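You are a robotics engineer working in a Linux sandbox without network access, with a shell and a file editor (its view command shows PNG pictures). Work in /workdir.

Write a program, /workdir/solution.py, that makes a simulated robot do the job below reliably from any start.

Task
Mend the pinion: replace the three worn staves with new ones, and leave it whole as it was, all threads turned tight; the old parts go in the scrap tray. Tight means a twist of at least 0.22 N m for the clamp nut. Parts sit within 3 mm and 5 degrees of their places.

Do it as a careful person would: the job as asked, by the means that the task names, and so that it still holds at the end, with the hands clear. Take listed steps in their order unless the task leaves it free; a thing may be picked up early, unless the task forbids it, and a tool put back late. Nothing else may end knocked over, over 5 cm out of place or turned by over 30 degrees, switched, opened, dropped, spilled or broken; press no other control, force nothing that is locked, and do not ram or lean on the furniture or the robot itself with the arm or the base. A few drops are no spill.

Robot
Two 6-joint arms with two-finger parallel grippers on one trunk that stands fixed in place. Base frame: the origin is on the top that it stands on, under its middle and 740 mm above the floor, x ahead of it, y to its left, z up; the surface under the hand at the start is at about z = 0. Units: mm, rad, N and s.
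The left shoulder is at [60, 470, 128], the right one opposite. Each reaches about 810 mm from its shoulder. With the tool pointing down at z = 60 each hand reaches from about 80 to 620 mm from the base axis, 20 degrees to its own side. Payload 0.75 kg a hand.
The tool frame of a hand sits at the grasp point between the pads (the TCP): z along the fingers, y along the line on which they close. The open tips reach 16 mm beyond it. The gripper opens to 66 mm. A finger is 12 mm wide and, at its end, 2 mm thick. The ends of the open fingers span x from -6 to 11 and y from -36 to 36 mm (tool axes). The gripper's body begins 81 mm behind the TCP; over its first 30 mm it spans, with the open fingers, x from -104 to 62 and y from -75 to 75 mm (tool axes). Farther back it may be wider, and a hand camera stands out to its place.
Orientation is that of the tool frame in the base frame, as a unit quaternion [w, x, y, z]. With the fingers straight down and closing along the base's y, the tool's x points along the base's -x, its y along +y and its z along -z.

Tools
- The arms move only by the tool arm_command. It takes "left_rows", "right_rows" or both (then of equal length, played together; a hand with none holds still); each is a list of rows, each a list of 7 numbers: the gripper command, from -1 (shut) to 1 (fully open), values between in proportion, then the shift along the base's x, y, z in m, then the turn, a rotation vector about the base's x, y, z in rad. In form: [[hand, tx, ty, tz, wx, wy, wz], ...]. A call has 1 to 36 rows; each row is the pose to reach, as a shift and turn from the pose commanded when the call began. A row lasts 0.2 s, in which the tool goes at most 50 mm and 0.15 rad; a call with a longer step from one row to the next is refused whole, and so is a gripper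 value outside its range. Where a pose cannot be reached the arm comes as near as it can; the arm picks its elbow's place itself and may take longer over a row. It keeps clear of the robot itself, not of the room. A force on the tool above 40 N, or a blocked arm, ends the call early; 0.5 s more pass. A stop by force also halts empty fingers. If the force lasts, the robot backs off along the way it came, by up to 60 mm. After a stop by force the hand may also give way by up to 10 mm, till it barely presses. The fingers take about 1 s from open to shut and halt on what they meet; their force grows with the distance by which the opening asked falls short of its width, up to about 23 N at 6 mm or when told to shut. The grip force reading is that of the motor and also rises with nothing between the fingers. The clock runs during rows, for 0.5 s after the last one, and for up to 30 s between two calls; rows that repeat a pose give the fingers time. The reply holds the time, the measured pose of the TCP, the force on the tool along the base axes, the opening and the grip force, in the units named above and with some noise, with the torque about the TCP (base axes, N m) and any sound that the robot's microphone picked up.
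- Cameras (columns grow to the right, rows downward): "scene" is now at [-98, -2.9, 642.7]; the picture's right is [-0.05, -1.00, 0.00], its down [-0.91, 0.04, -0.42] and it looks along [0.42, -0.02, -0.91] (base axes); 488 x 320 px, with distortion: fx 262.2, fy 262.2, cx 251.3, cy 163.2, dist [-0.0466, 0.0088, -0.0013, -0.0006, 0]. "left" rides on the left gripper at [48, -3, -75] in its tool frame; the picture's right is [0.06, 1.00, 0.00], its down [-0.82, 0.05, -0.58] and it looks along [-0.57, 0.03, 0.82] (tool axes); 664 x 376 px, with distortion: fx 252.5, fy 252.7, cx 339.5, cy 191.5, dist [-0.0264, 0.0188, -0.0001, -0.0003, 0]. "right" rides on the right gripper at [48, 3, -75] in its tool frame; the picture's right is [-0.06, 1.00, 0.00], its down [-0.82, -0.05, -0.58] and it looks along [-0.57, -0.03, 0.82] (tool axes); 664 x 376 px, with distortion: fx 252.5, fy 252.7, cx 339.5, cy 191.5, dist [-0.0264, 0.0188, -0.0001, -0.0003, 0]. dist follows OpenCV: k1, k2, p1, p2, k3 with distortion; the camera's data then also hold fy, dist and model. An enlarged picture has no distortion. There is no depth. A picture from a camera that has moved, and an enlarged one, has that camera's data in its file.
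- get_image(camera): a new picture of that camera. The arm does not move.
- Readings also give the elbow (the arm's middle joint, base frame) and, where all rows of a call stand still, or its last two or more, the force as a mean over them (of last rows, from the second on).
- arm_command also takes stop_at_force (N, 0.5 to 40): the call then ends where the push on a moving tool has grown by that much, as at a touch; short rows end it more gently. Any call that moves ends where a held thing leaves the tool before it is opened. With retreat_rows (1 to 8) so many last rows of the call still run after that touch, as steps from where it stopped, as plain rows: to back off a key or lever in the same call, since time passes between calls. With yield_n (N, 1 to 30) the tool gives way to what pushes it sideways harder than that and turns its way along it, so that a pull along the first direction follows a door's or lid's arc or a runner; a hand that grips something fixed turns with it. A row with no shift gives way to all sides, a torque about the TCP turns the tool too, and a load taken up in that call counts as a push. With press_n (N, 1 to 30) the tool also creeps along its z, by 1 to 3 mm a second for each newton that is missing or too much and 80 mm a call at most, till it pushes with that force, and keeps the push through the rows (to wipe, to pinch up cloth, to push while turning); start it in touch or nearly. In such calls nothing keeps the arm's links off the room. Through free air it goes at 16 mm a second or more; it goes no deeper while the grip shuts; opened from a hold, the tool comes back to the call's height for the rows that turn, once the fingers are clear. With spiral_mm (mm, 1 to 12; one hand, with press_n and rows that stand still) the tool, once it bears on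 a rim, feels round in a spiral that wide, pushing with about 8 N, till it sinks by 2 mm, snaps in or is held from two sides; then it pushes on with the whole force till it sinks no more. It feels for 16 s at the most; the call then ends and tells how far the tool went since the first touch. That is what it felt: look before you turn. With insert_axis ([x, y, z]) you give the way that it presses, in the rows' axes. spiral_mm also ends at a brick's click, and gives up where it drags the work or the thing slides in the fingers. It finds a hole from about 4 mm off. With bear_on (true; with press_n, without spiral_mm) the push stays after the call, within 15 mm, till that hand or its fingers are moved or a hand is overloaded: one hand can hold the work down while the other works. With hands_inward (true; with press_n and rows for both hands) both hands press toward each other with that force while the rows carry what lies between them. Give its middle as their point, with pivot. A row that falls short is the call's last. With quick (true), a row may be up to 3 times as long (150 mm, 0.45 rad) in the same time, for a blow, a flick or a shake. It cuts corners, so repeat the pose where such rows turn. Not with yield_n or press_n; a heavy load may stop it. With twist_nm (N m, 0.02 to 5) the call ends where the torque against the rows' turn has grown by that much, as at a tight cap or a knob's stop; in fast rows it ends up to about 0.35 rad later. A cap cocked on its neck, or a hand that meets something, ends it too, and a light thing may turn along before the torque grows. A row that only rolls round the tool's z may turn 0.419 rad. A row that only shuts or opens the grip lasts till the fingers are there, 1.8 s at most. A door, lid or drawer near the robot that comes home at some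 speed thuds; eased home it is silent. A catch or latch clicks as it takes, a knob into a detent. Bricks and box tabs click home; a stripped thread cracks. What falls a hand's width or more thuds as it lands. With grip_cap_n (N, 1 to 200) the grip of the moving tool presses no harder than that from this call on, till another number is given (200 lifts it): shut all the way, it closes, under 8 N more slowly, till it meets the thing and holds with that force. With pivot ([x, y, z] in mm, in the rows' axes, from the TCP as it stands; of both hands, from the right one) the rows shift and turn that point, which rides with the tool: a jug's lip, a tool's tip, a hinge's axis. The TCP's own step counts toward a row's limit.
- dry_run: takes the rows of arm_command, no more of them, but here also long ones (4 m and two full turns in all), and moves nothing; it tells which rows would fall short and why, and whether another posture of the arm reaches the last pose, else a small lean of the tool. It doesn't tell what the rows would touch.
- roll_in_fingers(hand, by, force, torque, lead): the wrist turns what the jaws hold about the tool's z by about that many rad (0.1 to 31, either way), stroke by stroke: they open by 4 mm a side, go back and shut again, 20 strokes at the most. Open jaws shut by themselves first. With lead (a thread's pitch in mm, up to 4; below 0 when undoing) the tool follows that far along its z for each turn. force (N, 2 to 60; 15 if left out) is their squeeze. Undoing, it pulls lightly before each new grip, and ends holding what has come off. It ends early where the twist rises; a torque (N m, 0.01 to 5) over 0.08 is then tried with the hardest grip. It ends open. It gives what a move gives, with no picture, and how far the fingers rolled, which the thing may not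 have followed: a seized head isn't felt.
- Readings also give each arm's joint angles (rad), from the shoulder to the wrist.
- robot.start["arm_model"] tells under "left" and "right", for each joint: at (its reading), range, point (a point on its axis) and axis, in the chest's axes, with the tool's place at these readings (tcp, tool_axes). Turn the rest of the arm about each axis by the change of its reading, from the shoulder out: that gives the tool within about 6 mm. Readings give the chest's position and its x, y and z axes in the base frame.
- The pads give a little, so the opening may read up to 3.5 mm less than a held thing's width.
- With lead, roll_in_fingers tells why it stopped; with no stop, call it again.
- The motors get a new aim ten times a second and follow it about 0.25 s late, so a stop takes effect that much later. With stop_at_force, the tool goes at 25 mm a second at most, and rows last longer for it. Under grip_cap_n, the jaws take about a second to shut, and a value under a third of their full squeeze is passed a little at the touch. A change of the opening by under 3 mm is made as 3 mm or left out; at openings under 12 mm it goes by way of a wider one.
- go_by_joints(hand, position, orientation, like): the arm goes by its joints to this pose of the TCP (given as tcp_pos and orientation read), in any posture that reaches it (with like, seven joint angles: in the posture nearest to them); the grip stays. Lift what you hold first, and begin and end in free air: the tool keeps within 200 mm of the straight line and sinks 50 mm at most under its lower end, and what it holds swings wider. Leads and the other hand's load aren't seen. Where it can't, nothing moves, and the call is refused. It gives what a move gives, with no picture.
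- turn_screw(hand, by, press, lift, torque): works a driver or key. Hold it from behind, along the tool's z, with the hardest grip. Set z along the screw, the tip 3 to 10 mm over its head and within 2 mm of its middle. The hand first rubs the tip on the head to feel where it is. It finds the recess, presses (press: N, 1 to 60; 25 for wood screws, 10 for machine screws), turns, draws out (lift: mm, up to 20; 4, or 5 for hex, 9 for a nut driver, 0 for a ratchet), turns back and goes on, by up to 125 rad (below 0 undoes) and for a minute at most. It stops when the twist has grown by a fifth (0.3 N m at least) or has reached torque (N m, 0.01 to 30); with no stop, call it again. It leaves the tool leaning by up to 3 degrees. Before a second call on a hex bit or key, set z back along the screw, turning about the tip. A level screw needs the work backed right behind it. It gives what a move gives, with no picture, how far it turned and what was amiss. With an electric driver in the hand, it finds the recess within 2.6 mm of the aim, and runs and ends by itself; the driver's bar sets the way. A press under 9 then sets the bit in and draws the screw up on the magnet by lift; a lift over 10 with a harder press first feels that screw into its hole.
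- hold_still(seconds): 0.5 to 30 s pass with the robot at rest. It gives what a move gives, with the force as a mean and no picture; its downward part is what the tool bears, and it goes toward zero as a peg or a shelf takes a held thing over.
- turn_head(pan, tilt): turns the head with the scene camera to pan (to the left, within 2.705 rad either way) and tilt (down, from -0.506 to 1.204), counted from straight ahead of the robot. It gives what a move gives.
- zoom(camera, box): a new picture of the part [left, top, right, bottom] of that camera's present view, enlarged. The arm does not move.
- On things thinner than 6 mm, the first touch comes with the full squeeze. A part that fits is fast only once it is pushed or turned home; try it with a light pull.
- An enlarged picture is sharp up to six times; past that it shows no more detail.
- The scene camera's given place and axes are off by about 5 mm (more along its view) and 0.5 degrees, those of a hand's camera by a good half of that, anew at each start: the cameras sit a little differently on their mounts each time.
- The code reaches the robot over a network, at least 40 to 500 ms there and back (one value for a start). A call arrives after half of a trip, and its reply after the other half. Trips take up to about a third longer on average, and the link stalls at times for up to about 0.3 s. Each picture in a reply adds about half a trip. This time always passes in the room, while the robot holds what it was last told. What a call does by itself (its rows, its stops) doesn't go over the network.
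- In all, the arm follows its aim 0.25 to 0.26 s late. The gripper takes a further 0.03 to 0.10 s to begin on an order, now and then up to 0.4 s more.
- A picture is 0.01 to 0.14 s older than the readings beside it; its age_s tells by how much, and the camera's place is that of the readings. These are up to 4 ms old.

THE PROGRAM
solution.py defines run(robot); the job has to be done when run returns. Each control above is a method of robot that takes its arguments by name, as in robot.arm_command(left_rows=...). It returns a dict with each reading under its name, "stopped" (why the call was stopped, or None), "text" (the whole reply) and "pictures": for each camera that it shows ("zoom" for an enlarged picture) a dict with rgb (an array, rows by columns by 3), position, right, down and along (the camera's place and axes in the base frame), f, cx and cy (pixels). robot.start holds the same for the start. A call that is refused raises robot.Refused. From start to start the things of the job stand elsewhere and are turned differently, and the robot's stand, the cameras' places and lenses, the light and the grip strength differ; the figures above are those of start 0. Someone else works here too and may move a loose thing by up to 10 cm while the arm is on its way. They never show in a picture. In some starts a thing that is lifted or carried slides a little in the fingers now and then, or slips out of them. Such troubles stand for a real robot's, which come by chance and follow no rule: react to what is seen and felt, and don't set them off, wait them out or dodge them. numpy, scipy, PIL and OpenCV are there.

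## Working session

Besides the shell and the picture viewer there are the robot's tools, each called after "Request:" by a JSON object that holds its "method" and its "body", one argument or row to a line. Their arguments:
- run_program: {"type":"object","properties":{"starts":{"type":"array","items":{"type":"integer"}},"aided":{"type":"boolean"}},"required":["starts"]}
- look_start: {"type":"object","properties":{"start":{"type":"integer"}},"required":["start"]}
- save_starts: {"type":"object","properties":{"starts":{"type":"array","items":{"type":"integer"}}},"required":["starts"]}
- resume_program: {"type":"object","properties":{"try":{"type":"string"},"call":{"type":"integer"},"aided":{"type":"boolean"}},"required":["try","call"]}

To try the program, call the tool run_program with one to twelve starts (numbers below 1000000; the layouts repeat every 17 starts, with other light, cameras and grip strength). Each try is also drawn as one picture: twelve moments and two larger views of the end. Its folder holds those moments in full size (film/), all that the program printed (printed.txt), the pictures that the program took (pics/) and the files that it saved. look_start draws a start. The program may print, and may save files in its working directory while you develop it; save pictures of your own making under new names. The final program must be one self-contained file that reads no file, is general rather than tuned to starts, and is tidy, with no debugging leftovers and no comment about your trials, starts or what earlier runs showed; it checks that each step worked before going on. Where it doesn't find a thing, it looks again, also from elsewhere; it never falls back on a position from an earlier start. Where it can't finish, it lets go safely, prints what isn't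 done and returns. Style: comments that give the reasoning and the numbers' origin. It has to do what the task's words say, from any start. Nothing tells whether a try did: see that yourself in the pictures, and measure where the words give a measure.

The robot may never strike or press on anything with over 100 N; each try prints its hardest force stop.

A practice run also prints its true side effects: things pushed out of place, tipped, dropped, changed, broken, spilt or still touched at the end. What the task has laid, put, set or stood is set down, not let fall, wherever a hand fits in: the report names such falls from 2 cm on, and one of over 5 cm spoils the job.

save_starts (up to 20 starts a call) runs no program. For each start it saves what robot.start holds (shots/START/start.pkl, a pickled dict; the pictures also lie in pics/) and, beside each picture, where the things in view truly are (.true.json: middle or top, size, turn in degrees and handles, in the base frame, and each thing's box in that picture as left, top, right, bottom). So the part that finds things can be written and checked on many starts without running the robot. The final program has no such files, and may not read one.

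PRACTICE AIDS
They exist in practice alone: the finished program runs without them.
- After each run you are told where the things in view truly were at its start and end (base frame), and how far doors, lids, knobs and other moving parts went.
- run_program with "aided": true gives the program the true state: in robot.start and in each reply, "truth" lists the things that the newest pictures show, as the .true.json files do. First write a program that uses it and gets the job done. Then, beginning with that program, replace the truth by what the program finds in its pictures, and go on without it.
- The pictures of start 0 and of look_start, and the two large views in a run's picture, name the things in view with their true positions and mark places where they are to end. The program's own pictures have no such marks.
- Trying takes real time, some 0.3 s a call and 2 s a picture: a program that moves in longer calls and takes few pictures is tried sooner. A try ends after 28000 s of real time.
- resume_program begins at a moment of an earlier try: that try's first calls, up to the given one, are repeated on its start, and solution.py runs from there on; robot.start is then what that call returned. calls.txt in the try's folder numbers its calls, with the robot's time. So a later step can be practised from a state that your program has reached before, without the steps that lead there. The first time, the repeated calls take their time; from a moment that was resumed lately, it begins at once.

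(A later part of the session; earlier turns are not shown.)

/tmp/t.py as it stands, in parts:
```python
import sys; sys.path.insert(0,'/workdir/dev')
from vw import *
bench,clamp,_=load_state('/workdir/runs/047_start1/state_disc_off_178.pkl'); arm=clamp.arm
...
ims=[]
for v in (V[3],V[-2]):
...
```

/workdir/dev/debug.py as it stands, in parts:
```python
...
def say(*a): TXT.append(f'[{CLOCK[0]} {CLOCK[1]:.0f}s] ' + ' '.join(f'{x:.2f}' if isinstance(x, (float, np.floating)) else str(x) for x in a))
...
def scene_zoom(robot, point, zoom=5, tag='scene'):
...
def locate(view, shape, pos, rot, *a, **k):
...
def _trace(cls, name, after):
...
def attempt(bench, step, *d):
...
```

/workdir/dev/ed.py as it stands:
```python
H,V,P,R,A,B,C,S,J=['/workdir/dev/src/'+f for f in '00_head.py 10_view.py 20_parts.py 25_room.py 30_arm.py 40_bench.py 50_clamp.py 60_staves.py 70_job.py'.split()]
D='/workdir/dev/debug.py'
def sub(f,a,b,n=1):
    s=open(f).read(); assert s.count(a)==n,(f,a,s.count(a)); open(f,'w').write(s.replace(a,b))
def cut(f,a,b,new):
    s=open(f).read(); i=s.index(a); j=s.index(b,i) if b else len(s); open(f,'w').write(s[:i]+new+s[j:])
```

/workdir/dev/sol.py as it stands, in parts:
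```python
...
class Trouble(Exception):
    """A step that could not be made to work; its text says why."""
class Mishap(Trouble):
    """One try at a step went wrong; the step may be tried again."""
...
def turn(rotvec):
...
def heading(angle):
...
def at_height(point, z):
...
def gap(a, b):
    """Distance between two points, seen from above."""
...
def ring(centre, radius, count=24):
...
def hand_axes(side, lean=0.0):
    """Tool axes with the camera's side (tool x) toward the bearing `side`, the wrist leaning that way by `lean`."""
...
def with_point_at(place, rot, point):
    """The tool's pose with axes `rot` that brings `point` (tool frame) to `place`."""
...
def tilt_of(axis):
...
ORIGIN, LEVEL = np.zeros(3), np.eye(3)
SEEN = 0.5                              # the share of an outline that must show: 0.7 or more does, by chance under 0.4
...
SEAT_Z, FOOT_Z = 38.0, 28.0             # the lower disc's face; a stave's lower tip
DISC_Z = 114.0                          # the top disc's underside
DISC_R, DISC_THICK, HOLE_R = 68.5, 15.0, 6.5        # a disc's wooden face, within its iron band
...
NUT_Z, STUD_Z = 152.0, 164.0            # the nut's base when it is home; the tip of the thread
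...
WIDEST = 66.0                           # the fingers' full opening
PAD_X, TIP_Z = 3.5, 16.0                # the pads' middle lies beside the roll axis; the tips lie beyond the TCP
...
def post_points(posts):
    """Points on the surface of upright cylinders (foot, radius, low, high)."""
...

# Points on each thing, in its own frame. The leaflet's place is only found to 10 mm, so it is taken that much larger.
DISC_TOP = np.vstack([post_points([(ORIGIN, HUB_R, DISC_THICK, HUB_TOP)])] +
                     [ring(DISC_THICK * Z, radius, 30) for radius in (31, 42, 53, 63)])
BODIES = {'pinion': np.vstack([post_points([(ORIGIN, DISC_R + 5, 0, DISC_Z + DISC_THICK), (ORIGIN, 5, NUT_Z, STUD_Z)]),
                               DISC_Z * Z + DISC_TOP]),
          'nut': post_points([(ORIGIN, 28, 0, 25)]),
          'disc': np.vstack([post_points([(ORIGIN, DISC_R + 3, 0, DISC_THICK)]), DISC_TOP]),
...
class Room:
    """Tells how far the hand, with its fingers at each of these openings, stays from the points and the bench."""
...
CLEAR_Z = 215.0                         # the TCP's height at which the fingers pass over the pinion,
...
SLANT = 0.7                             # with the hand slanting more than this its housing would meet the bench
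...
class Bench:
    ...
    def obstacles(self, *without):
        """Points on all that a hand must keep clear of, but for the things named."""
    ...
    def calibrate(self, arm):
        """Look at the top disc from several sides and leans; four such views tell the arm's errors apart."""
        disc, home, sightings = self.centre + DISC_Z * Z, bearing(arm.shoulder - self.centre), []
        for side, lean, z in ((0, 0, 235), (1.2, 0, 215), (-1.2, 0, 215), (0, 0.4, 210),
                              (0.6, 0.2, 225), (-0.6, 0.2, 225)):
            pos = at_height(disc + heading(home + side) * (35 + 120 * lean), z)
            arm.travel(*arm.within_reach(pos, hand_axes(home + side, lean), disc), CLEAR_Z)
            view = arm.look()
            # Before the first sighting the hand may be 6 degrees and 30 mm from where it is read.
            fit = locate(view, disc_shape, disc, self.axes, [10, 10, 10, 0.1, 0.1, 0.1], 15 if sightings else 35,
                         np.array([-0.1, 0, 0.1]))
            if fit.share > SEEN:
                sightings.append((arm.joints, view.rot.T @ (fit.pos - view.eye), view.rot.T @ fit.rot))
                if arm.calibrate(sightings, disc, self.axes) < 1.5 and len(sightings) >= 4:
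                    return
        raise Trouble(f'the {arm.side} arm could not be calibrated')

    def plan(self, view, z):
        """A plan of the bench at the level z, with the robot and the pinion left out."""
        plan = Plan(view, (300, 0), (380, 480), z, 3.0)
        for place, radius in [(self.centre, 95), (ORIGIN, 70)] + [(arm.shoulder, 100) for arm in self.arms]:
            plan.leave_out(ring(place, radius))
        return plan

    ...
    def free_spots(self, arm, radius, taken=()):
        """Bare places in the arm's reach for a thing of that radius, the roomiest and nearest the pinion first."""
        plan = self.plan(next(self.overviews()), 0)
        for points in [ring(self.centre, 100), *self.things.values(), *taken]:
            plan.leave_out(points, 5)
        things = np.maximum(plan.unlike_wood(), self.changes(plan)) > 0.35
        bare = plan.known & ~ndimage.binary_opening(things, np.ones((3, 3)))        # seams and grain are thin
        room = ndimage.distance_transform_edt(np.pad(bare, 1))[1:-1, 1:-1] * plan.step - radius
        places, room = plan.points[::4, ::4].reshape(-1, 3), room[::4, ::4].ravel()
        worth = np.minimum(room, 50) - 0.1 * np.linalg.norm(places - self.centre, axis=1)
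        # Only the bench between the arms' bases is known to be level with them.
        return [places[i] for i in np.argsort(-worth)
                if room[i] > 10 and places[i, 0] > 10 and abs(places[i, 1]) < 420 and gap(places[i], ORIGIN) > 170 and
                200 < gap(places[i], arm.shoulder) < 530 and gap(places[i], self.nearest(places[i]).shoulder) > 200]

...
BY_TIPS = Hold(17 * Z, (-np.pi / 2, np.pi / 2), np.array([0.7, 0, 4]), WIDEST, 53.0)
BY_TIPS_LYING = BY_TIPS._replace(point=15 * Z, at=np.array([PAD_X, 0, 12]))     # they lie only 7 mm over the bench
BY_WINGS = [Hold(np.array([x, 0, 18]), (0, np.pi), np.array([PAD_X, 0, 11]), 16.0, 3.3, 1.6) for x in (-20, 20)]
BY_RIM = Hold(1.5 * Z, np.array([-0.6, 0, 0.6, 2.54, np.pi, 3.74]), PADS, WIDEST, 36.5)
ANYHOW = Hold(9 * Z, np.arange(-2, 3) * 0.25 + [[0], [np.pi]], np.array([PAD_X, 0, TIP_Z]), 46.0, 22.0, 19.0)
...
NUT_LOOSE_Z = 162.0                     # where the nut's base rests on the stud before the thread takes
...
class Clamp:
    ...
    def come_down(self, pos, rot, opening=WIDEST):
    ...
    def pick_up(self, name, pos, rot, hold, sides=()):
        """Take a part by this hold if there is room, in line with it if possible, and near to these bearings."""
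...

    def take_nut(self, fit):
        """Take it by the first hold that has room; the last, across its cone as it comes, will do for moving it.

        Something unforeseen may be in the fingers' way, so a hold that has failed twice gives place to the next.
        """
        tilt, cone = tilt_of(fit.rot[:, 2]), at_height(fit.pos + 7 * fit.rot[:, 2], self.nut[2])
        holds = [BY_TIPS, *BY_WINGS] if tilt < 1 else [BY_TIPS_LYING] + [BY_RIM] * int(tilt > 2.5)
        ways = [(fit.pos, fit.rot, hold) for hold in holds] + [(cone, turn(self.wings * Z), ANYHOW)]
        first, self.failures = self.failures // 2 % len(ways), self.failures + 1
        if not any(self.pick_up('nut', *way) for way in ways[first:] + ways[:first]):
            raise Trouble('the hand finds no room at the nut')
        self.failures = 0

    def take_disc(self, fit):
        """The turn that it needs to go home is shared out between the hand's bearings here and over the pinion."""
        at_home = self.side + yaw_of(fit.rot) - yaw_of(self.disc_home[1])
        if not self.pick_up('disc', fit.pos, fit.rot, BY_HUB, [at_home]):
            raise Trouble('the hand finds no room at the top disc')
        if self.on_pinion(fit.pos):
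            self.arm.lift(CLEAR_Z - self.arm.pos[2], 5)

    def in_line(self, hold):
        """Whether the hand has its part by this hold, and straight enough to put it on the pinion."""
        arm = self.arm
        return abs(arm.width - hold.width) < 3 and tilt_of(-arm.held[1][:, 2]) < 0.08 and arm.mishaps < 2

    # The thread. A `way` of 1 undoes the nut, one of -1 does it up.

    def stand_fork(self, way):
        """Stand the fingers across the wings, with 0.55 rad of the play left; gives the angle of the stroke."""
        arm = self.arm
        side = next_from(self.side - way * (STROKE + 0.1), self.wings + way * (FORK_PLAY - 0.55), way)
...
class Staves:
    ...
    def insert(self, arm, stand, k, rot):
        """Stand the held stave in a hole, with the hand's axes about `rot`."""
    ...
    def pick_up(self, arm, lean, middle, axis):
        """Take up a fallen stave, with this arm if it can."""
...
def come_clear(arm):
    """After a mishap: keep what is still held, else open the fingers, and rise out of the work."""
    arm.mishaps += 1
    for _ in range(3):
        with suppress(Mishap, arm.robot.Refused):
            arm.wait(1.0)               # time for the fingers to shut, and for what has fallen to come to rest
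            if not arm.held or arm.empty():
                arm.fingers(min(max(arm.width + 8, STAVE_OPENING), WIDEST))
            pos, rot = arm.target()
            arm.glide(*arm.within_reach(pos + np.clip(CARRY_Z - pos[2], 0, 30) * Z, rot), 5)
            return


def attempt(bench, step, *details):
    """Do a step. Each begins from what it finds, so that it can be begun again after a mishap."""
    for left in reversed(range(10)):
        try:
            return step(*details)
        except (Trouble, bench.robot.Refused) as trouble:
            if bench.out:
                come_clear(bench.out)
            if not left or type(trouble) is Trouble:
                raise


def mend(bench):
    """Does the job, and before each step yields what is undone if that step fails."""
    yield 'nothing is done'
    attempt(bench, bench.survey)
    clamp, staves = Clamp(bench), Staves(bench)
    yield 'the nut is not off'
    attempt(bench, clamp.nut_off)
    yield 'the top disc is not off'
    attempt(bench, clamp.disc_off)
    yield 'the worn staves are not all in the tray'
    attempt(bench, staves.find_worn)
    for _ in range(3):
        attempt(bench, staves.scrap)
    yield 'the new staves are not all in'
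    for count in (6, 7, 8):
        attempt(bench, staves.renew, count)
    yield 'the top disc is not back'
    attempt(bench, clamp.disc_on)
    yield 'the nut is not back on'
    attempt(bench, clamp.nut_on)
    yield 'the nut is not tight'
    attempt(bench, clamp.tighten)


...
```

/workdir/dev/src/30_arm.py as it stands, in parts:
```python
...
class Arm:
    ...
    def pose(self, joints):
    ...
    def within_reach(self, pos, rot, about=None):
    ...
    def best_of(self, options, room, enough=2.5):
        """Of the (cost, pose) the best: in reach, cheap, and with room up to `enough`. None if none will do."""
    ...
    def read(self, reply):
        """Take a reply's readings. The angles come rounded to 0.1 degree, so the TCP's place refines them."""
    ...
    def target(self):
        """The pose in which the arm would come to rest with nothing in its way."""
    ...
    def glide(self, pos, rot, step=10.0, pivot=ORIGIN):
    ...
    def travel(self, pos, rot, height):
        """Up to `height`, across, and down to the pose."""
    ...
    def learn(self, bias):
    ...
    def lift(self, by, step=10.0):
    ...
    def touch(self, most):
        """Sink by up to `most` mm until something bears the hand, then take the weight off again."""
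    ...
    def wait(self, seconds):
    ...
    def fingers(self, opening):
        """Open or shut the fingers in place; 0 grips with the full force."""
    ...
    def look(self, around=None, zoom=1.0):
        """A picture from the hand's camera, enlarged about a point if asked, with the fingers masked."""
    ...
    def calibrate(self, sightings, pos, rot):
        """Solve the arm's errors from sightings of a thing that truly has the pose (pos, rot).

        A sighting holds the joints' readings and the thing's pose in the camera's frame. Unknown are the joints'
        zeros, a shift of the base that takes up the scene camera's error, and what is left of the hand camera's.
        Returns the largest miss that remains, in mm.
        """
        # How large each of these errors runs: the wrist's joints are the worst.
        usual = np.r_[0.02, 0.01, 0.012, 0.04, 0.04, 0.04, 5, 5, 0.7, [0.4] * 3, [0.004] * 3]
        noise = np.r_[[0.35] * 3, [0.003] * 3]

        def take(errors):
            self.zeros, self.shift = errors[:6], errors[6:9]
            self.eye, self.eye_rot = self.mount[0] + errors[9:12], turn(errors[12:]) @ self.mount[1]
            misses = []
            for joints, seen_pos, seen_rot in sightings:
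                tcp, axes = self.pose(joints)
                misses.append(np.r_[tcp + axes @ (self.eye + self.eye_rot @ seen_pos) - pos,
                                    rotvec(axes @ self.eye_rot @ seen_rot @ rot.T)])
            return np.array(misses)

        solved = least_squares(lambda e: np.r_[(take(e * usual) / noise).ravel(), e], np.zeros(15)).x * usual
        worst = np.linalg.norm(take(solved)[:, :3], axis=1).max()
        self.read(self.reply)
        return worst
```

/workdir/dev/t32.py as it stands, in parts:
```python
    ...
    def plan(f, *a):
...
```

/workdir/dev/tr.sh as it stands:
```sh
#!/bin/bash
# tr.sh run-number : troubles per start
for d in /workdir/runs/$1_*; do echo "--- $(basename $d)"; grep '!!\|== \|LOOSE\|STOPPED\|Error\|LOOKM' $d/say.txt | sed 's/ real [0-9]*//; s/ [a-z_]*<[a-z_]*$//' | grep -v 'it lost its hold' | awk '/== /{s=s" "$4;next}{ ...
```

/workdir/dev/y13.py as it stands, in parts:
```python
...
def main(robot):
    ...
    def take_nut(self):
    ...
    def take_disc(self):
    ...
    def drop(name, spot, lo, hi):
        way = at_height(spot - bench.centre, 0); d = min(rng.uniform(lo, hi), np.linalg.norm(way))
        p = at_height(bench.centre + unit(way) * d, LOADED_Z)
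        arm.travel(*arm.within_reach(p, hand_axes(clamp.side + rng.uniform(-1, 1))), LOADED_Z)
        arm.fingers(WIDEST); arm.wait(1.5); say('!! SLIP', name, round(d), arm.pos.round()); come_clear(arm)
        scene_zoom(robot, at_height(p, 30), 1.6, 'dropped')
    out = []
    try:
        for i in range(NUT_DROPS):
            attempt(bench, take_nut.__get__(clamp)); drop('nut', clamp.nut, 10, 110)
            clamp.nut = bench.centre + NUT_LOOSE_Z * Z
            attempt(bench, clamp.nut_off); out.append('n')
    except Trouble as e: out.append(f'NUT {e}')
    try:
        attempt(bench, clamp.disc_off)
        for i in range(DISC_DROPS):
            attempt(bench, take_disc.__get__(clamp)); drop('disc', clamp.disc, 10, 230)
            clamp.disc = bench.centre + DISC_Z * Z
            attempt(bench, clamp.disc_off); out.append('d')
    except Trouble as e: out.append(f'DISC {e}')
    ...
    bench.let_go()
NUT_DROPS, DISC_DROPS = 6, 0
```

View /workdir/pics/m.png

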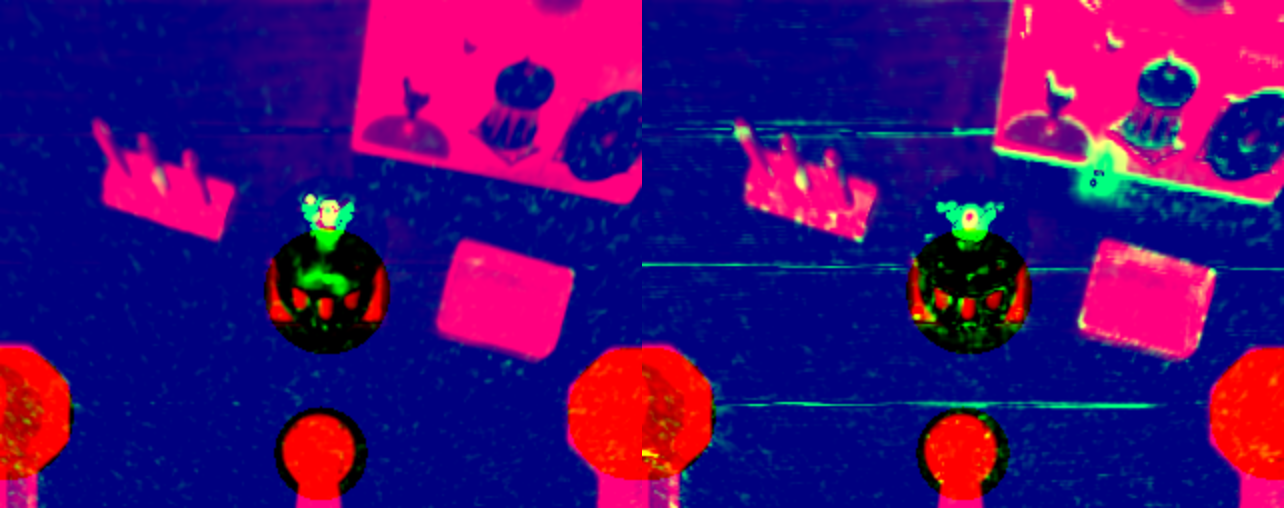

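```bash
cd /workdir && cat > /tmp/e4.py <<'EOF'
import sys; sys.path.insert(0,'/workdir/dev')
from ed import *
# calibration: a misread view is dropped
cut(B, "        for side, lean, z in ((0, 0, 235)", "    def plan(self, view, z):", '''        for side, lean, z in 2 * ((0, 0, 235), (1.2, 0, 215), (-1.2, 0, 215), (0, 0.4, 210),
                                  (0.6, 0.2, 225), (-0.6, 0.2, 225)):
            pos = at_height(disc + heading(home + side) * (35 + 120 * lean), z)
            arm.travel(*arm.within_reach(pos, hand_axes(home + side, lean), disc), CLEAR_Z)
            view = arm.look()
            # Before the first sighting the hand may be 6 degrees and 30 mm from where it is read.
            fit = locate(view, disc_shape, disc, self.axes, [10, 10, 10, 0.1, 0.1, 0.1], 15 if sightings else 35,
                         np.array([-0.1, 0, 0.1]))
            if fit.share > SEEN:
                sightings.append((arm.joints, view.rot.T @ (fit.pos - view.eye), view.rot.T @ fit.rot))
                misses = arm.calibrate(sightings, disc, self.axes)
                if misses.max() > 1.2:          # sound views agree within 0.8 mm
                    del sightings[misses.argmax()]
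                elif len(sightings) == 4:
                    return
        raise Trouble(f'the {arm.side} arm could not be calibrated')

''')
sub(A, "Returns the largest miss that remains, in mm.", "Returns by how many mm each sighting still misses.")
sub(A, '''        worst = np.linalg.norm(take(solved)[:, :3], axis=1).max()
        self.read(self.reply)
        return worst
''', '''        left = np.linalg.norm(take(solved)[:, :3], axis=1)
        self.read(self.reply)
        return left
''')
sub(B, "np.ones((3, 3)))        # seams and grain are thin", "np.ones((4, 4)))        # seams and grain are thin")
# attempt
cut(J, "def attempt(bench, step, *details):", "def mend(bench):", '''def attempt(bench, step, *details):
    """Do a step. Each begins from what it finds, so it can be begun again: up to 12 times, or 3 if it seems hopeless."""
    patience = 12
    while True:
        try:
            return step(*details)
        except (Trouble, bench.robot.Refused) as trouble:
            if bench.out:
                come_clear(bench.out)
            patience -= 4 if type(trouble) is Trouble else 1
            if patience <= 0:
                raise


''')
sub(J, "    arm.mishaps += 1\n", "    arm.mishaps += 1\n    arm.learn(-arm.bias)                # what it has learnt while in touch with something would lead it astray\n")
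# the pinion's body
sub(R, '''BODIES = {'pinion': np.vstack([post_points([(ORIGIN, DISC_R + 5, 0, DISC_Z + DISC_THICK), (ORIGIN, 5, NUT_Z, STUD_Z)]),
                               DISC_Z * Z + DISC_TOP]),
''', '''BODIES = {'pinion': np.vstack([DISC_Z * Z + DISC_TOP, post_points([(ORIGIN, 5, NUT_Z, STUD_Z)])] +
                              [ring(z * Z, DISC_R + 7, 70) for z in np.arange(DISC_Z + DISC_THICK, 0, -8)]),
''')
sub(R, "# Points on each thing, in its own frame. The leaflet's place is only found to 10 mm, so it is taken that much larger.\n",
       "# Points on each thing, in its own frame; on the pinion they lie too close for a fingertip to pass between them.\n# The leaflet's place is only found to 10 mm, so it is taken that much larger.\n")
# dragging
cut(C, "    def take_nut(self, fit):", "    def take_disc(self, fit):", '''    def take_nut(self, fit):
        """Take it by the first hold that has room; the last, across its cone as it comes, will do for moving it."""
        tilt, cone = tilt_of(fit.rot[:, 2]), at_height(fit.pos + 7 * fit.rot[:, 2], self.nut[2])
        holds = [BY_TIPS, *BY_WINGS] if tilt < 1 else [BY_TIPS_LYING] + [BY_RIM] * int(tilt > 2.5)
        ways = [(fit.pos, fit.rot, hold) for hold in holds] + [(cone, turn(self.wings * Z), ANYHOW)]
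        self.failures += 1
        # After two grips that have failed, something unforeseen is taken to be in the fingers' way.
        if self.failures > 2 and self.nut[2] < SEAT_Z or not any(self.pick_up('nut', *way) for way in ways):
            self.failures = 0
            self.drag_nut()
            raise Mishap('the nut had to be drawn into the open')
        self.failures = 0

    def drag_nut(self):
        """Shut fingers need little room: their tips press on the nut with some 8 N and draw it along the bench."""
        arm, points = self.arm, self.bench.obstacles('nut')
        step = max(ring(ORIGIN, 45), key=lambda step: sum(gap(points.T, self.nut + share * step).min()
                                                          for share in (0.3, 1)))
        facing, top = self.bench.facing(arm, self.nut), self.nut + 12 * Z
        poses = [(4 * lean + 0.3 * abs(skew), with_point_at(top, hand_axes(facing + skew, lean), [PAD_X, 0, TIP_Z]))
                 for skew in np.arange(-12, 12) * np.pi / 12 for lean in np.arange(0, SLANT, 0.1)]
        if self.nut[2] > SEAT_Z or not (pose := arm.best_of(poses, Room(points, 0), 12)):
            raise Trouble('the hand finds no room at the nut')
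        self.come_down(pose[0] + 20 * Z, pose[1], 0)
        if arm.touch(30):
            arm.lift(-2, 2)
            arm.glide(arm.target()[0] + step, pose[1], 4)
            self.nut = self.nut + step / 2      # it may have come all the way, or not at all
        arm.lift(30)

''')
EOF
python3 /tmp/e4.py; awk 'length > 120 {print FILENAME": "FNR": "length}' dev/src/*.py; python3 dev/build.py dev/y13.py; python3 /tmp/t.py | tail -4; grep -n "CAL" dev/debug.py | cut -c1-150
```

```text
dev/src/70_job.py: 21: 121
82 [-91.8  -0.  648.3] [0. 0. 0.]
51
181 [-91.7  -0.1 648.3] [-0.   -0.06 -0.03]
51
87:_trace(Arm, 'calibrate', lambda a, args, k, r, n, who: say('CAL', a.side, r, np.degrees(a.zeros), a.shift, a.eye))
```

```bash
cd /workdir && python3 - <<'EOF'
import sys; sys.path.insert(0,'/workdir/dev')
from ed import *
sub(J, '"""Do a step. Each begins from what it finds, so it can be begun again: up to 12 times, or 3 if it seems hopeless."""',
       '"""Do a step. Each begins from what it finds, so it may be begun 12 times, or 3 where it seems hopeless."""')
s=open('/workdir/dev/y13.py').read()
s=s.replace("way = at_height(spot - bench.centre, 0); d = min(rng.uniform(lo, hi), np.linalg.norm(way))","way = turn(rng.uniform(-1.2, 1.2) * Z) @ at_height(spot - bench.centre, 0); d = rng.uniform(88, 104)")
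s=s.replace("arm.fingers(WIDEST); arm.wait(1.5)","arm.glide(*arm.within_reach(at_height(p, 172), arm.target()[1])); arm.fingers(WIDEST); arm.wait(1.5)")
s=s.replace("        attempt(bench, clamp.disc_off)\n        for","        for").replace("NUT_DROPS, DISC_DROPS = 6, 0","NUT_DROPS, DISC_DROPS = 5, 0")
s=s.replace("clamp.nut = bench.centre + NUT_LOOSE_Z * Z\n","clamp.nut = at_height(arm.left_at, 0)\n")
s+='''
_trace(Clamp, 'drag_nut', lambda c, args, k, r, n, who: (say('!! DRAGGED', c.nut), scene_zoom(c.bench.robot, c.nut, 2.5, 'dragged')))
'''
open('/workdir/dev/y14.py','w').write(s)
EOF
python3 dev/build.py dev/y14.py; cd dev; export OMP_NUM_THREADS=1 OPENBLAS_NUM_THREADS=1; time timeout 400 python3 t32.py | tail -8
```

```text
[(('disc', False), 128), (('nut', False), 128), (('rack', False), 128), (('tray', False), 128)]
real	1m37.582s
user	3m8.873s
sys	0m3.323s
```

Request:
{"method": "run_program", "body": {
  "starts": [0,1,4,12,16,2]
}}

```text
start 0: the program ran to its end; ended at 1153 s after 425 calls; force stops 0; side effects: none; picture: runs/048_start0/film.png
truly, at the start (base frame, mm): pale stave middle [298.0, 333.0, 54.0], turned -94.0 degrees; pale stave middle [230.0, 75.0, 76.0], turned -90.0 degrees; pale stave middle [294.0, 273.0, 54.0], turned -94.0 degrees; pale stave middle [160.0, 75.0, 76.0], turned -90.0 degrees; pale stave middle [290.0, 213.0, 54.0], turned -94.0 degrees; pale stave middle [160.0, 5.0, 76.0], turned -90.0 degrees; top disc middle [195.0, 40.0, 133.0], turned -90.0 degrees; clamp nut middle [195.0, 40.0, 165.0], turned -90.0 degrees; worn stave middle [145.0, 40.0, 76.0], turned -90.0 degrees; scrap top [234.0, -188.0, 4.0], turned -118.0 degrees; stave rack middle [294.0, 273.0, 8.0], turned -94.0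 degrees; lantern leaflet middle [459.0, -210.0, 133.0], turned -90.0 degrees; scrap tray middle [234.0, -188.0, 18.0], turned -118.0 degrees
truly, at the end (base frame, mm): pale stave middle [195.0, -10.0, 76.0], turned -90.0 degrees; pale stave middle [298.0, 333.0, 54.0], turned -94.0 degrees; pale stave middle [245.0, 40.0, 76.0], turned -90.0 degrees; pale stave middle [230.0, 75.0, 76.0], turned -90.0 degrees; pale stave middle [294.0, 273.0, 54.0], turned -94.0 degrees; pale stave middle [160.0, 75.0, 76.0], turned -90.0 degrees; pale stave middle [290.0, 213.0, 54.0], turned -94.0 degrees; pale stave middle [160.0, 5.0, 76.0], turned -90.0 degrees; top disc middle [195.0, 40.0, 133.0], turned -90.0 degrees; clamp nut middle [273.0, -32.0, 13.0], turned 77.0 degrees; worn stave middle [230.0, 5.0, 76.0], turned -90.0 degrees; worn stave middle [145.0, 40.0, 76.0], turned -90.0 degrees; scrap top [234.0, -188.0, 4.0], turned -118.0 degrees; stave rack middle [294.0, 273.0, 8.0], turned -94.0 degrees; lantern leaflet middle [459.0, -210.0, 133.0], turned -90.0 degrees; scrap tray middle [234.0, -188.0, 18.0], turned -118.0 degrees
n n NUT the hand finds no room at the nut

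start 1: the program ran to its end; ended at 898 s after 348 calls; force stops 0; side effects: none; picture: runs/048_start1/film.png
truly, at the start (base frame, mm): pale stave middle [245.0, -60.0, 76.0], turned -90.0 degrees; pale stave middle [402.0, 280.0, 54.0], turned -108.0 degrees; pale stave middle [280.0, 25.0, 76.0], turned -90.0 degrees; pale stave middle [384.0, 223.0, 54.0], turned -108.0 degrees; pale stave middle [210.0, 25.0, 76.0], turned -90.0 degrees; pale stave middle [365.0, 166.0, 54.0], turned -108.0 degrees; pale stave middle [210.0, -45.0, 76.0], turned -90.0 degrees; top disc middle [245.0, -10.0, 133.0], turned -90.0 degrees; clamp nut middle [245.0, -10.0, 165.0], turned -90.0 degrees; worn stave middle [280.0, -45.0, 76.0], turned -90.0 degrees; worn stave middle [245.0, 40.0, 76.0], turned -90.0 degrees; worn stave middle [195.0, -10.0, 76.0], turned -90.0 degrees; scrap top [218.0, -265.0, 4.0], turned -106.0 degrees; scrap tray middle [218.0, -265.0, 18.0], turned -106.0 degrees; stave rack middle [384.0, 223.0, 8.0], turned -108.0 degrees; lantern leaflet middle [510.0, -273.0, 133.0], turned -101.0 degrees
truly, at the end (base frame, mm): pale stave middle [245.0, -60.0, 76.0], turned -90.0 degrees; pale stave middle [402.0, 280.0, 54.0], turned -108.0 degrees; pale stave middle [295.0, -10.0, 76.0], turned -90.0 degrees; pale stave middle [280.0, 25.0, 76.0], turned -90.0 degrees; pale stave middle [384.0, 223.0, 54.0], turned -108.0 degrees; pale stave middle [210.0, 25.0, 76.0], turned -90.0 degrees; pale stave middle [365.0, 166.0, 54.0], turned -108.0 degrees; pale stave middle [210.0, -45.0, 76.0], turned -90.0 degrees; top disc middle [245.0, -10.0, 133.0], turned -90.0 degrees; clamp nut middle [333.0, 17.0, 13.0],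 turned 81.0 degrees; worn stave middle [280.0, -45.0, 76.0], turned -90.0 degrees; worn stave middle [245.0, 40.0, 76.0], turned -90.0 degrees; worn stave middle [195.0, -10.0, 76.0], turned -90.0 degrees; scrap top [218.0, -265.0, 4.0], turned -106.0 degrees; lantern leaflet middle [510.0, -273.0, 133.0], turned -101.0 degrees; scrap tray middle [218.0, -265.0, 18.0], turned -106.0 degrees
n NUT the hand finds no room at the nut

start 4: the program ran to its end; ended at 983 s after 408 calls; force stops 0; side effects: lp nut was dropped, not set down; picture: runs/048_start4/film.png
truly, at the start (base frame, mm): pale stave middle [245.0, -10.0, 76.0], turned -90.0 degrees; pale stave middle [375.0, 271.0, 54.0], turned -59.0 degrees; pale stave middle [280.0, 75.0, 76.0], turned -90.0 degrees; pale stave middle [407.0, 220.0, 54.0], turned -59.0 degrees; pale stave middle [210.0, 75.0, 76.0], turned -90.0 degrees; pale stave middle [438.0, 168.0, 54.0], turned -59.0 degrees; pale stave middle [210.0, 5.0, 76.0], turned -90.0 degrees; top disc middle [245.0, 40.0, 133.0], turned -90.0 degrees; clamp nut middle [245.0, 40.0, 165.0], turned -90.0 degrees; worn stave middle [280.0, 5.0, 76.0], turned -90.0 degrees; worn stave middle [245.0, 90.0, 76.0], turned -90.0 degrees; worn stave middle [195.0, 40.0, 76.0], turned -90.0 degrees; scrap top [289.0, -172.0, 4.0], turned -59.0 degrees; scrap tray middle [289.0, -172.0, 18.0], turned -59.0 degrees; stave rack middle [407.0, 220.0, 8.0], turned -59.0 degrees; lantern leaflet middle [536.0, -228.0, 133.0], turned -100.0 degrees
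truly, at the end (base frame, mm): pale stave middle [245.0, -10.0, 76.0], turned -90.0 degrees; pale stave middle [375.0, 271.0, 54.0], turned -59.0 degrees; pale stave middle [295.0, 40.0, 76.0], turned -90.0 degrees; pale stave middle [280.0, 75.0, 76.0], turned -90.0 degrees; pale stave middle [407.0, 220.0, 54.0], turned -59.0 degrees; pale stave middle [210.0, 75.0, 76.0], turned -90.0 degrees; pale stave middle [438.0, 168.0, 54.0], turned -59.0 degrees; pale stave middle [210.0, 5.0, 76.0], turned -90.0 degrees; top disc middle [245.0, 40.0, 133.0], turned -90.0 degrees; clamp nut middle [164.0, 323.0, 9.0], turned 78.0 degrees; worn stave middle [280.0, 5.0, 76.0], turned -90.0 degrees; worn stave middle [245.0, 90.0, 76.0], turned -90.0 degrees; worn stave middle [195.0, 40.0, 76.0], turned -90.0 degrees; scrap top [289.0, -172.0, 4.0], turned -59.0 degrees; stave rack middle [407.0, 220.0, 8.0], turned -59.0 degrees; lantern leaflet middle [536.0, -228.0, 133.0], turned -100.0 degrees
n n n n NUT the left arm cannot reach [151. 317.  75.]
~~~~~~~^^^^^^^^^^^^
  File "solution.py", line 766, in within_reach
    raise Mishap(f'the {self.side} arm cannot reach {np.round(pos)}')
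<run_path>.Mishap: the left arm cannot reach [151. 317.  75.]

start 12: the program ran to its end; ended at 1218 s after 495 calls; force stops 0; side effects: lp nut was dropped, not set down; picture: runs/048_start12/film.png
truly, at the start (base frame, mm): pale stave middle [295.0, -10.0, 76.0], turned -90.0 degrees; pale stave middle [224.0, 347.0, 54.0], turned -81.0 degrees; pale stave middle [330.0, 75.0, 76.0], turned -90.0 degrees; pale stave middle [233.0, 288.0, 54.0], turned -81.0 degrees; pale stave middle [260.0, 75.0, 76.0], turned -90.0 degrees; pale stave middle [242.0, 229.0, 54.0], turned -81.0 degrees; pale stave middle [260.0, 5.0, 76.0], turned -90.0 degrees; top disc middle [295.0, 40.0, 133.0], turned -90.0 degrees; clamp nut middle [295.0, 40.0, 165.0], turned -90.0 degrees; worn stave middle [330.0, 5.0, 76.0], turned -90.0 degrees; worn stave middle [295.0, 90.0, 76.0], turned -90.0 degrees; worn stave middle [245.0, 40.0, 76.0], turned -90.0 degrees; scrap top [275.0, -242.0, 4.0], turned -61.0 degrees; stave rack middle [233.0, 288.0, 8.0], turned -81.0 degrees; scrap tray middle [275.0, -242.0, 18.0], turned -61.0 degrees; lantern leaflet middle [551.0, -229.0, 133.0], turned -90.0 degrees
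truly, at the end (base frame, mm): pale stave middle [295.0, -10.0, 76.0], turned -90.0 degrees; pale stave middle [224.0, 347.0, 54.0], turned -81.0 degrees; pale stave middle [345.0, 40.0, 76.0], turned -90.0 degrees; pale stave middle [330.0, 75.0, 76.0], turned -90.0 degrees; pale stave middle [233.0, 288.0, 54.0], turned -81.0 degrees; pale stave middle [260.0, 75.0, 76.0], turned -90.0 degrees; pale stave middle [242.0, 229.0, 54.0], turned -81.0 degrees; pale stave middle [260.0, 5.0, 76.0], turned -90.0 degrees; top disc middle [295.0, 40.0, 133.0], turned -90.0 degrees; clamp nut middle [105.0, 138.0, 13.0], turned 47.0 degrees; worn stave middle [330.0, 5.0, 76.0], turned -90.0 degrees; worn stave middle [295.0, 90.0, 76.0], turned -90.0 degrees; worn stave middle [245.0, 40.0, 76.0], turned -90.0 degrees; scrap top [275.0, -242.0, 4.0], turned -61.0 degrees; stave rack middle [233.0, 288.0, 8.0], turned -81.0 degrees; scrap tray middle [275.0, -242.0, 18.0], turned -61.0 degrees
n n n n n

start 16: the program ran to its end; ended at 1178 s after 454 calls; force stops 0; side effects: lp nut was dropped, not set down; picture: runs/048_start16/film.png
truly, at the start (base frame, mm): pale stave middle [295.0, -110.0, 76.0], turned -90.0 degrees; pale stave middle [181.0, 290.0, 54.0], turned -80.0 degrees; pale stave middle [330.0, -25.0, 76.0], turned -90.0 degrees; pale stave middle [191.0, 230.0, 54.0], turned -80.0 degrees; pale stave middle [260.0, -25.0, 76.0], turned -90.0 degrees; pale stave middle [202.0, 171.0, 54.0], turned -80.0 degrees; pale stave middle [260.0, -95.0, 76.0], turned -90.0 degrees; top disc middle [295.0, -60.0, 133.0], turned -90.0 degrees; clamp nut middle [295.0, -60.0, 165.0], turned -90.0 degrees; worn stave middle [330.0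, -95.0, 76.0], turned -90.0 degrees; worn stave middle [295.0, -10.0, 76.0], turned -90.0 degrees; worn stave middle [245.0, -60.0, 76.0], turned -90.0 degrees; scrap top [227.0, -260.0, 4.0], turned -126.0 degrees; scrap tray middle [227.0, -260.0, 18.0], turned -126.0 degrees; lantern leaflet middle [545.0, -263.0, 133.0], turned -86.0 degrees; stave rack middle [191.0, 230.0, 8.0], turned -80.0 degrees
truly, at the end (base frame, mm): pale stave middle [295.0, -110.0, 76.0], turned -90.0 degrees; pale stave middle [181.0, 290.0, 54.0], turned -80.0 degrees; pale stave middle [330.0, -25.0, 76.0], turned -90.0 degrees; pale stave middle [191.0, 230.0, 54.0], turned -80.0 degrees; pale stave middle [260.0, -25.0, 76.0], turned -90.0 degrees; pale stave middle [202.0, 171.0, 54.0], turned -80.0 degrees; pale stave middle [260.0, -95.0, 76.0], turned -90.0 degrees; top disc middle [295.0, -60.0, 133.0], turned -90.0 degrees; clamp nut middle [357.0, -390.0, 13.0], turned -106.0 degrees; worn stave middle [330.0, -95.0, 76.0], turned -90.0 degrees; worn stave middle [295.0, -10.0, 76.0], turned -90.0 degrees; worn stave middle [245.0, -60.0, 76.0], turned -90.0 degrees; scrap top [227.0, -260.0, 4.0], turned -126.0 degrees; scrap tray middle [227.0, -260.0, 18.0], turned -126.0 degrees; stave rack middle [191.0, 230.0, 8.0], turned -80.0 degrees; lantern leaflet middle [545.0, -263.0, 133.0], turned -86.0 degrees
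n n n n n

start 2: the program ran to its end; ended at 1594 s after 653 calls; force stops 0; side effects: lp nut is still touched; picture: runs/048_start2/film.png
truly, at the start (base frame, mm): pale stave middle [121.0, 337.0, 54.0], turned -83.0 degrees; pale stave middle [128.0, 277.0, 54.0], turned -83.0 degrees; pale stave middle [110.0, 75.0, 76.0], turned -90.0 degrees; pale stave middle [135.0, 217.0, 54.0], turned -83.0 degrees; pale stave middle [110.0, 5.0, 76.0], turned -90.0 degrees; top disc middle [145.0, 40.0, 133.0], turned -90.0 degrees; clamp nut middle [145.0, 40.0, 165.0], turned -90.0 degrees; worn stave middle [95.0, 40.0, 76.0], turned -90.0 degrees; scrap top [152.0, -180.0, 4.0], turned -126.0 degrees; stave rack middle [128.0, 277.0, 8.0], turned -83.0 degrees; lantern leaflet middle [401.0, -137.0, 133.0], turned -96.0 degrees
truly, at the end (base frame, mm): pale stave middle [120.0, 337.0, 54.0], turned -83.0 degrees; pale stave middle [195.0, 40.0, 76.0], turned -90.0 degrees; pale stave middle [180.0, 75.0, 76.0], turned -90.0 degrees; pale stave middle [128.0, 277.0, 54.0], turned -83.0 degrees; pale stave middle [110.0, 75.0, 76.0], turned -90.0 degrees; pale stave middle [135.0, 218.0, 54.0], turned -83.0 degrees; pale stave middle [110.0, 5.0, 76.0], turned -90.0 degrees; top disc middle [145.0, 40.0, 133.0], turned -90.0 degrees; clamp nut middle [291.0, 220.0, 12.0], turned -94.0 degrees; worn stave middle [180.0, 5.0, 76.0], turned -90.0 degrees; worn stave middle [145.0, 90.0, 76.0], turned -90.0 degrees; worn stave middle [95.0, 41.0, 76.0], turned -135.0 degrees; scrap top [152.0, -180.0, 4.0], turned -126.0 degrees; stave rack middle [128.0, 277.0, 8.0], turned -83.0 degrees; lantern leaflet middle [401.0, -137.0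, 133.0], turned -96.0 degrees; scrap tray middle [152.0, -180.0, 18.0], turned -126.0 degrees
n n NUT the bench was not felt
ts(arm, DISC_R))
    ~~~~~~~~~~~~~^^^^^^^^^^^^^^^^^^^^^^^^^^^^^^^^^^^
  File "solution.py", line 1268, in set_down
    raise Mishap('the bench was not felt')
<run_path>.Mishap: the bench was not felt
```

```bash
cd /workdir && dev/tr.sh 048 | cut -c1-130 | awk '{k=$0; sub(/^\[[^]]*\] /,"",k); if(k==p){n++} else {if(n)print "     x"n+1; n=0; print}; p=k}' | grep -v '^ ==' ; sed -n '/SLIP nut/h; $!d' /dev/null; grep -v 'FIT\|LEAF' runs/048_start2/say.txt | grep -n -B14 -m2 'bench was not felt' | cut -c1-170
```

```text
--- 048_start0
[144 384s] !! SLIP nut 95 [285.  25. 169.]
[188 507s] !! SLIP nut 98 [215. 139. 173.]
[234 634s] !! SLIP nut 99 [262. -26. 170.]
[261 699s] !! Mishap the left arm cannot reach [306. -50.  32.]
[285 759s] !! Mishap the left arm cannot reach [306. -50.  27.]
[305 817s] !! Mishap the left arm cannot reach [302. -60.  41.]
[335 892s] !! Mishap the left arm cannot reach [302. -60.  24.]
[366 978s] !! Mishap the left arm cannot reach [305. -61.  24.]
[396 1057s] !! Mishap the left arm cannot reach [307. -58.  23.]
[407 1095s] !! Trouble the hand finds no room at the nut
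     x2
--- 048_start1
[143 366s] !! SLIP nut 98 [336.  18. 173.]
[190 491s] !! SLIP nut 95 [331.  26. 169.]
[221 564s] !! Mishap the right arm cannot reach [379.  50.  22.]
[243 626s] !! Mishap the right arm cannot reach [387.  36.  42.]
[267 687s] !! Mishap the right arm cannot reach [387.  36.  36.]
[290 747s] !! Mishap the right arm cannot reach [387.  36.  42.]
[319 818s] !! Mishap the right arm cannot reach [387.  36.  26.]
[331 852s] !! Trouble the hand finds no room at the nut
     x2
--- 048_start12
[149 379s] !! SLIP nut 90 [221. -13. 170.]
[236 593s] !! SLIP nut 91 [219.  96. 174.]
[267 655s] !! DRAGGED [202.82 114.15  -1.23]
[268 655s] !! Mishap the nut had to be drawn into the open
[311 768s] STOPPED arm_command stopped in row 11 (left hand): the held thing left the tool; the commanded pose is now the measured
[311 768s] !! Mishap the left arm was stopped: stopped in row 11 (left hand): the held thing left the tool; the commanded pose is 
[327 806s] !! SLIP nut 90 [227. 105. 171.]
[372 918s] !! SLIP nut 102 [209. 103. 171.]
[416 1026s] STOPPED arm_command stopped in row 11 (left hand): the held thing left the tool; the commanded pose is now the measure
[416 1026s] !! Mishap the left arm was stopped: stopped in row 11 (left hand): the held thing left the tool; the commanded pose is
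[446 1104s] !! Mishap regrip
[463 1146s] !! SLIP nut 102 [223. 119. 171.]
--- 048_start16
[141 374s] !! SLIP nut 100 [ 227. -136.  172.]
[169 431s] !! DRAGGED [ 201.31 -122.33   -0.89]
[170 431s] !! Mishap the nut had to be drawn into the open
[216 558s] !! SLIP nut 103 [ 272. -162.  173.]
[263 682s] !! SLIP nut 102 [ 225. -135.  171.]
[291 740s] !! DRAGGED [ 199.62 -129.42   -1.09]
[292 740s] !! Mishap the nut had to be drawn into the open
[338 872s] !! SLIP nut 103 [ 231. -141.  172.]
[401 1032s] !! Mishap regrip
[416 1075s] !! SLIP nut 100 [ 311. -160.  171.]
--- 048_start2
[148 404s] !! SLIP nut 96 [ 51.  27. 173.]
[265 726s] !! Mishap regrip
[282 770s] !! SLIP nut 92 [185. 120. 172.]
[358 968s] !! Mishap regrip
[390 1043s] !! Mishap the bench was not felt
     x4
[485 1239s] !! Mishap regrip
[516 1312s] !! Mishap the bench was not felt
     x7
--- 048_start4
[148 384s] !! SLIP nut 89 [269. 117. 172.]
[197 511s] !! SLIP nut 90 [162.  79. 171.]
[243 626s] !! SLIP nut 103 [142.  71. 172.]
[289 750s] !! SLIP nut 95 [211. 125. 171.]
[332 864s] !! Mishap the left arm was stopped: a pose was out of reach
     x3
[346 896s] !! Mishap the left arm cannot reach [151. 317.  81.]
     x2
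[348 899s] !! Mishap the left arm cannot reach [151. 317.  75.]
[350 902s] !! Mishap the left arm cannot reach [151. 317.  81.]
     x3
[354 907s] !! Mishap the left arm cannot reach [151. 317.  75.]
[356 910s] !! Mishap the left arm cannot reach [151. 317.  81.]
     x3
[360 916s] !! Mishap the left arm cannot reach [151. 317.  75.]
[362 918s] !! Mishap the left arm cannot reach [151. 317.  81.]
     x3
[366 924s] !! Mishap the left arm cannot reach [151. 317.  75.]
[368 927s] !! Mishap the left arm cannot reach [151. 317.  81.]
     x3
[372 932s] !! Mishap the left arm cannot reach [151. 317.  75.]
[374 935s] !! Mishap the left arm cannot reach [151. 317.  81.]
     x3
[378 941s] !! Mishap the left arm cannot reach [151. 317.  75.]
[380 944s] !! Mishap the left arm cannot reach [151. 317.  81.]
     x3
[384 949s] !! Mishap the left arm cannot reach [151. 317.  75.]
[386 952s] !! Mishap the left arm cannot reach [151. 317.  81.]
     x3
[390 957s] !! Mishap the left arm cannot reach [151. 317.  75.]
[392 960s] !! Mishap the left arm cannot reach [151. 317.  81.]
     x3
[396 966s] !! Mishap the left arm cannot reach [151. 317.  75.]
[398 969s] !! Mishap the left arm cannot reach [151. 317.  81.]
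     x3
[402 974s] !! Mishap the left arm cannot reach [151. 317.  75.]
[404 977s] !! Mishap the left arm cannot reach [151. 317.  81.]
     x3
[408 983s] !! Mishap the left arm cannot reach [151. 317.  75.]
246-[363 979s] GRIP pick_up<<genexpr> left [ 36.68 221.18  18.94] side 39.82 lean 8.31 room 9.72
247-[364 988s]   l.travel (1) come_down pos [ 38.9 218.7  51. ] lag [ 1.6 -1.7  2.1] w 65.90 tz -0.10 
248-[366 992s]   l.place (2) come_down pos [ 37.6 221.2  46. ] lag [ 0.2  0.3 -0.4] w 65.90 tz -0.02 
249-[367 995s]   l.lower (1) come_down pos [ 36.7 220.4  19.2] lag [ 0.  -0.8  0.3] w 65.90 tz 0.00 
250-[368 997s]   l.fingers 0 (1) seize pos [ 36.7 220.2  19.2] lag [ 0.  -0.9  0.2] w 53.10 tz -0.06 
251-[369 1000s]   l.lift 20 (1) pick_up pos [ 36.3 221.6  38. ] lag [-0.4  0.4 -0.9] w 53.10 tz 0.06 
252-[371 1008s]   l.travel (2) use pos [290.6 400.  318.8] lag [ 0.6 -0.  -1.2] w 53.10 tz -0.04 
253-[372 1008s] SPOTS 429 [array([304., 216.,   0.])]
254-[373 1008s] SPOTS 319 [array([ 16., 180.,   0.])]
255-[373 1008s] GRIP set_down<nut_off left [ 18.66 206.27  29.96] side 40.52 lean -40.11 room 14.54
256-[374 1017s]   l.travel (1) set_down pos [ 16.9 204.   60.9] lag [-1.7 -2.2  0.9] w 53.10 tz -0.01 
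257-[375 1019s]   l.place (1) set_down pos [ 17.4 205.3  60.2] lag [0. 0. 0.] w 53.10 tz -0.01 
258-[376 1021s]   l.lower (1) set_down pos [ 18.1 205.4  44.4] lag [-0.5 -0.9 -0.6] w 53.10 tz 0.02 
259-[390 1043s]   l.touch 35 (14) set_down pos [ 19.7 206.9  12.9] lag [1.  0.6 3. ] w 53.10 tz -0.01 False
260:[390 1043s] !! Mishap the bench was not felt set_down<nut_off
261-[392 1047s]   l.glide (1) come_clear pos [ 18.  206.6  37.3] lag [-1.  -0.9 -1.5] w 53.10 tz 0.10 
262-[394 1056s]   l.travel (2) use pos [288.2 399.  318.8] lag [-1.8 -1.  -1.2] w 53.10 tz 0.06 
263-[395 1056s] SPOTS 429 [array([304., 216.,   0.])]
264-[396 1056s] SPOTS 319 [array([ 16., 180.,   0.])]
265-[396 1056s] GRIP set_down<nut_off left [ 18.66 206.27  29.96] side 40.52 lean -40.11 room 14.54
266-[397 1065s]   l.travel (1) set_down pos [ 18.4 205.2  60.8] lag [-0.3 -1.1  0.8] w 53.10 tz 0.02 
267-[398 1066s]   l.place (1) set_down pos [ 19.1 205.   60.6] lag [0. 0. 0.] w 53.10 tz 0.02 
268-[399 1068s]   l.lower (1) set_down pos [ 18.  207.5  44.7] lag [-0.7  1.2 -0.3] w 53.10 tz -0.07 
269-[413 1091s]   l.touch 35 (14) set_down pos [ 17.9 207.5  13. ] lag [-0.7  1.2  3. ] w 53.10 tz -0.02 False
270:[413 1091s] !! Mishap the bench was not felt set_down<nut_off
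```

```bash
cd /workdir && grep -v 'FIT\|LEAF' runs/048_start4/say.txt | grep -B7 -A8 -m1 'out of reach, appr' | cut -c1-250; grep 'out of reach, appr' runs/048_start4/say.txt | cut -c1-250
```

```text
[326 844s]   l.lift 40 (1) set_down pos [177.3 314.   65. ] lag [-0.6  0.7  1.2] w 65.90 tz 0.01 
[326 844s] == take_nut real 822
[326 844s] CHECKPOINT take_nut
[327 850s]   l.travel (1) look_down pos [188.3 310.2  66.9] lag [-1.  -0.6  1.3] w 65.90 tz 0.06 
[328 850s] GRIP pick_up<<genexpr> left [158.8  317.39  19.53] side 168.68 lean 19.85 room 6.16
[329 859s]   l.travel (1) come_down pos [157.3 317.5  52. ] lag [-1.4  0.7  2.5] w 65.90 tz 0.09 
[331 863s]   l.place (2) come_down pos [159.5 316.9  48. ] lag [0.3 0.  0.2] w 65.90 tz -0.04 
[332 864s] TEXT arm_command ["left hand out of reach, approached as far as the arm can: row 1 (row 1: the arm would meet the robot's body; short by 5.0 mm and 0.0 rad)"]
[332 864s] !! Mishap the left arm was stopped: a pose was out of reach play<follow
[334 866s]   l.fingers 66.00 (1) come_clear pos [159.4 316.3  46.9] lag [-0.8  0.   0.8] w 65.90 tz 0.14 
[335 869s]   l.glide (1) come_clear pos [158.4 319.5  75.1] lag [-1.8  3.2 -1. ] w 65.90 tz -0.03 
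[338 876s]   l.travel (3) look_down pos [169.4 315.4  66.6] lag [1.1 0.2 1. ] w 65.90 tz -0.03 
[339 876s] GRIP pick_up<<genexpr> left [152.48 318.91  17.42] side -11.32 lean -19.98 room 2.06
[341 890s] TEXT arm_command ["left hand out of reach, approached as far as the arm can: row 8 (row 8: the arm would meet the robot's body; short by 5.0 mm and 0.0 rad)"]
[341 890s] !! Mishap the left arm was stopped: a pose was out of reach play<follow
[343 892s]   l.fingers 66.00 (1) come_clear pos [150.1 316.7  51.7] lag [-0.   0.3 -0.4] w 65.90 tz 0.02 
[332 864s] TEXT arm_command ["left hand out of reach, approached as far as the arm can: row 1 (row 1: the arm would meet the robot's body; short by 5.0 mm and 0.0 rad)"]
[341 890s] TEXT arm_command ["left hand out of reach, approached as far as the arm can: row 8 (row 8: the arm would meet the robot's body; short by 5.0 mm and 0.0 rad)"]
[344 893s] TEXT arm_command ["left hand out of reach, approached as far as the arm can: row 1 (row 1: the arm would meet the robot's body; short by 3.0 mm and 0.052 rad)"]
```

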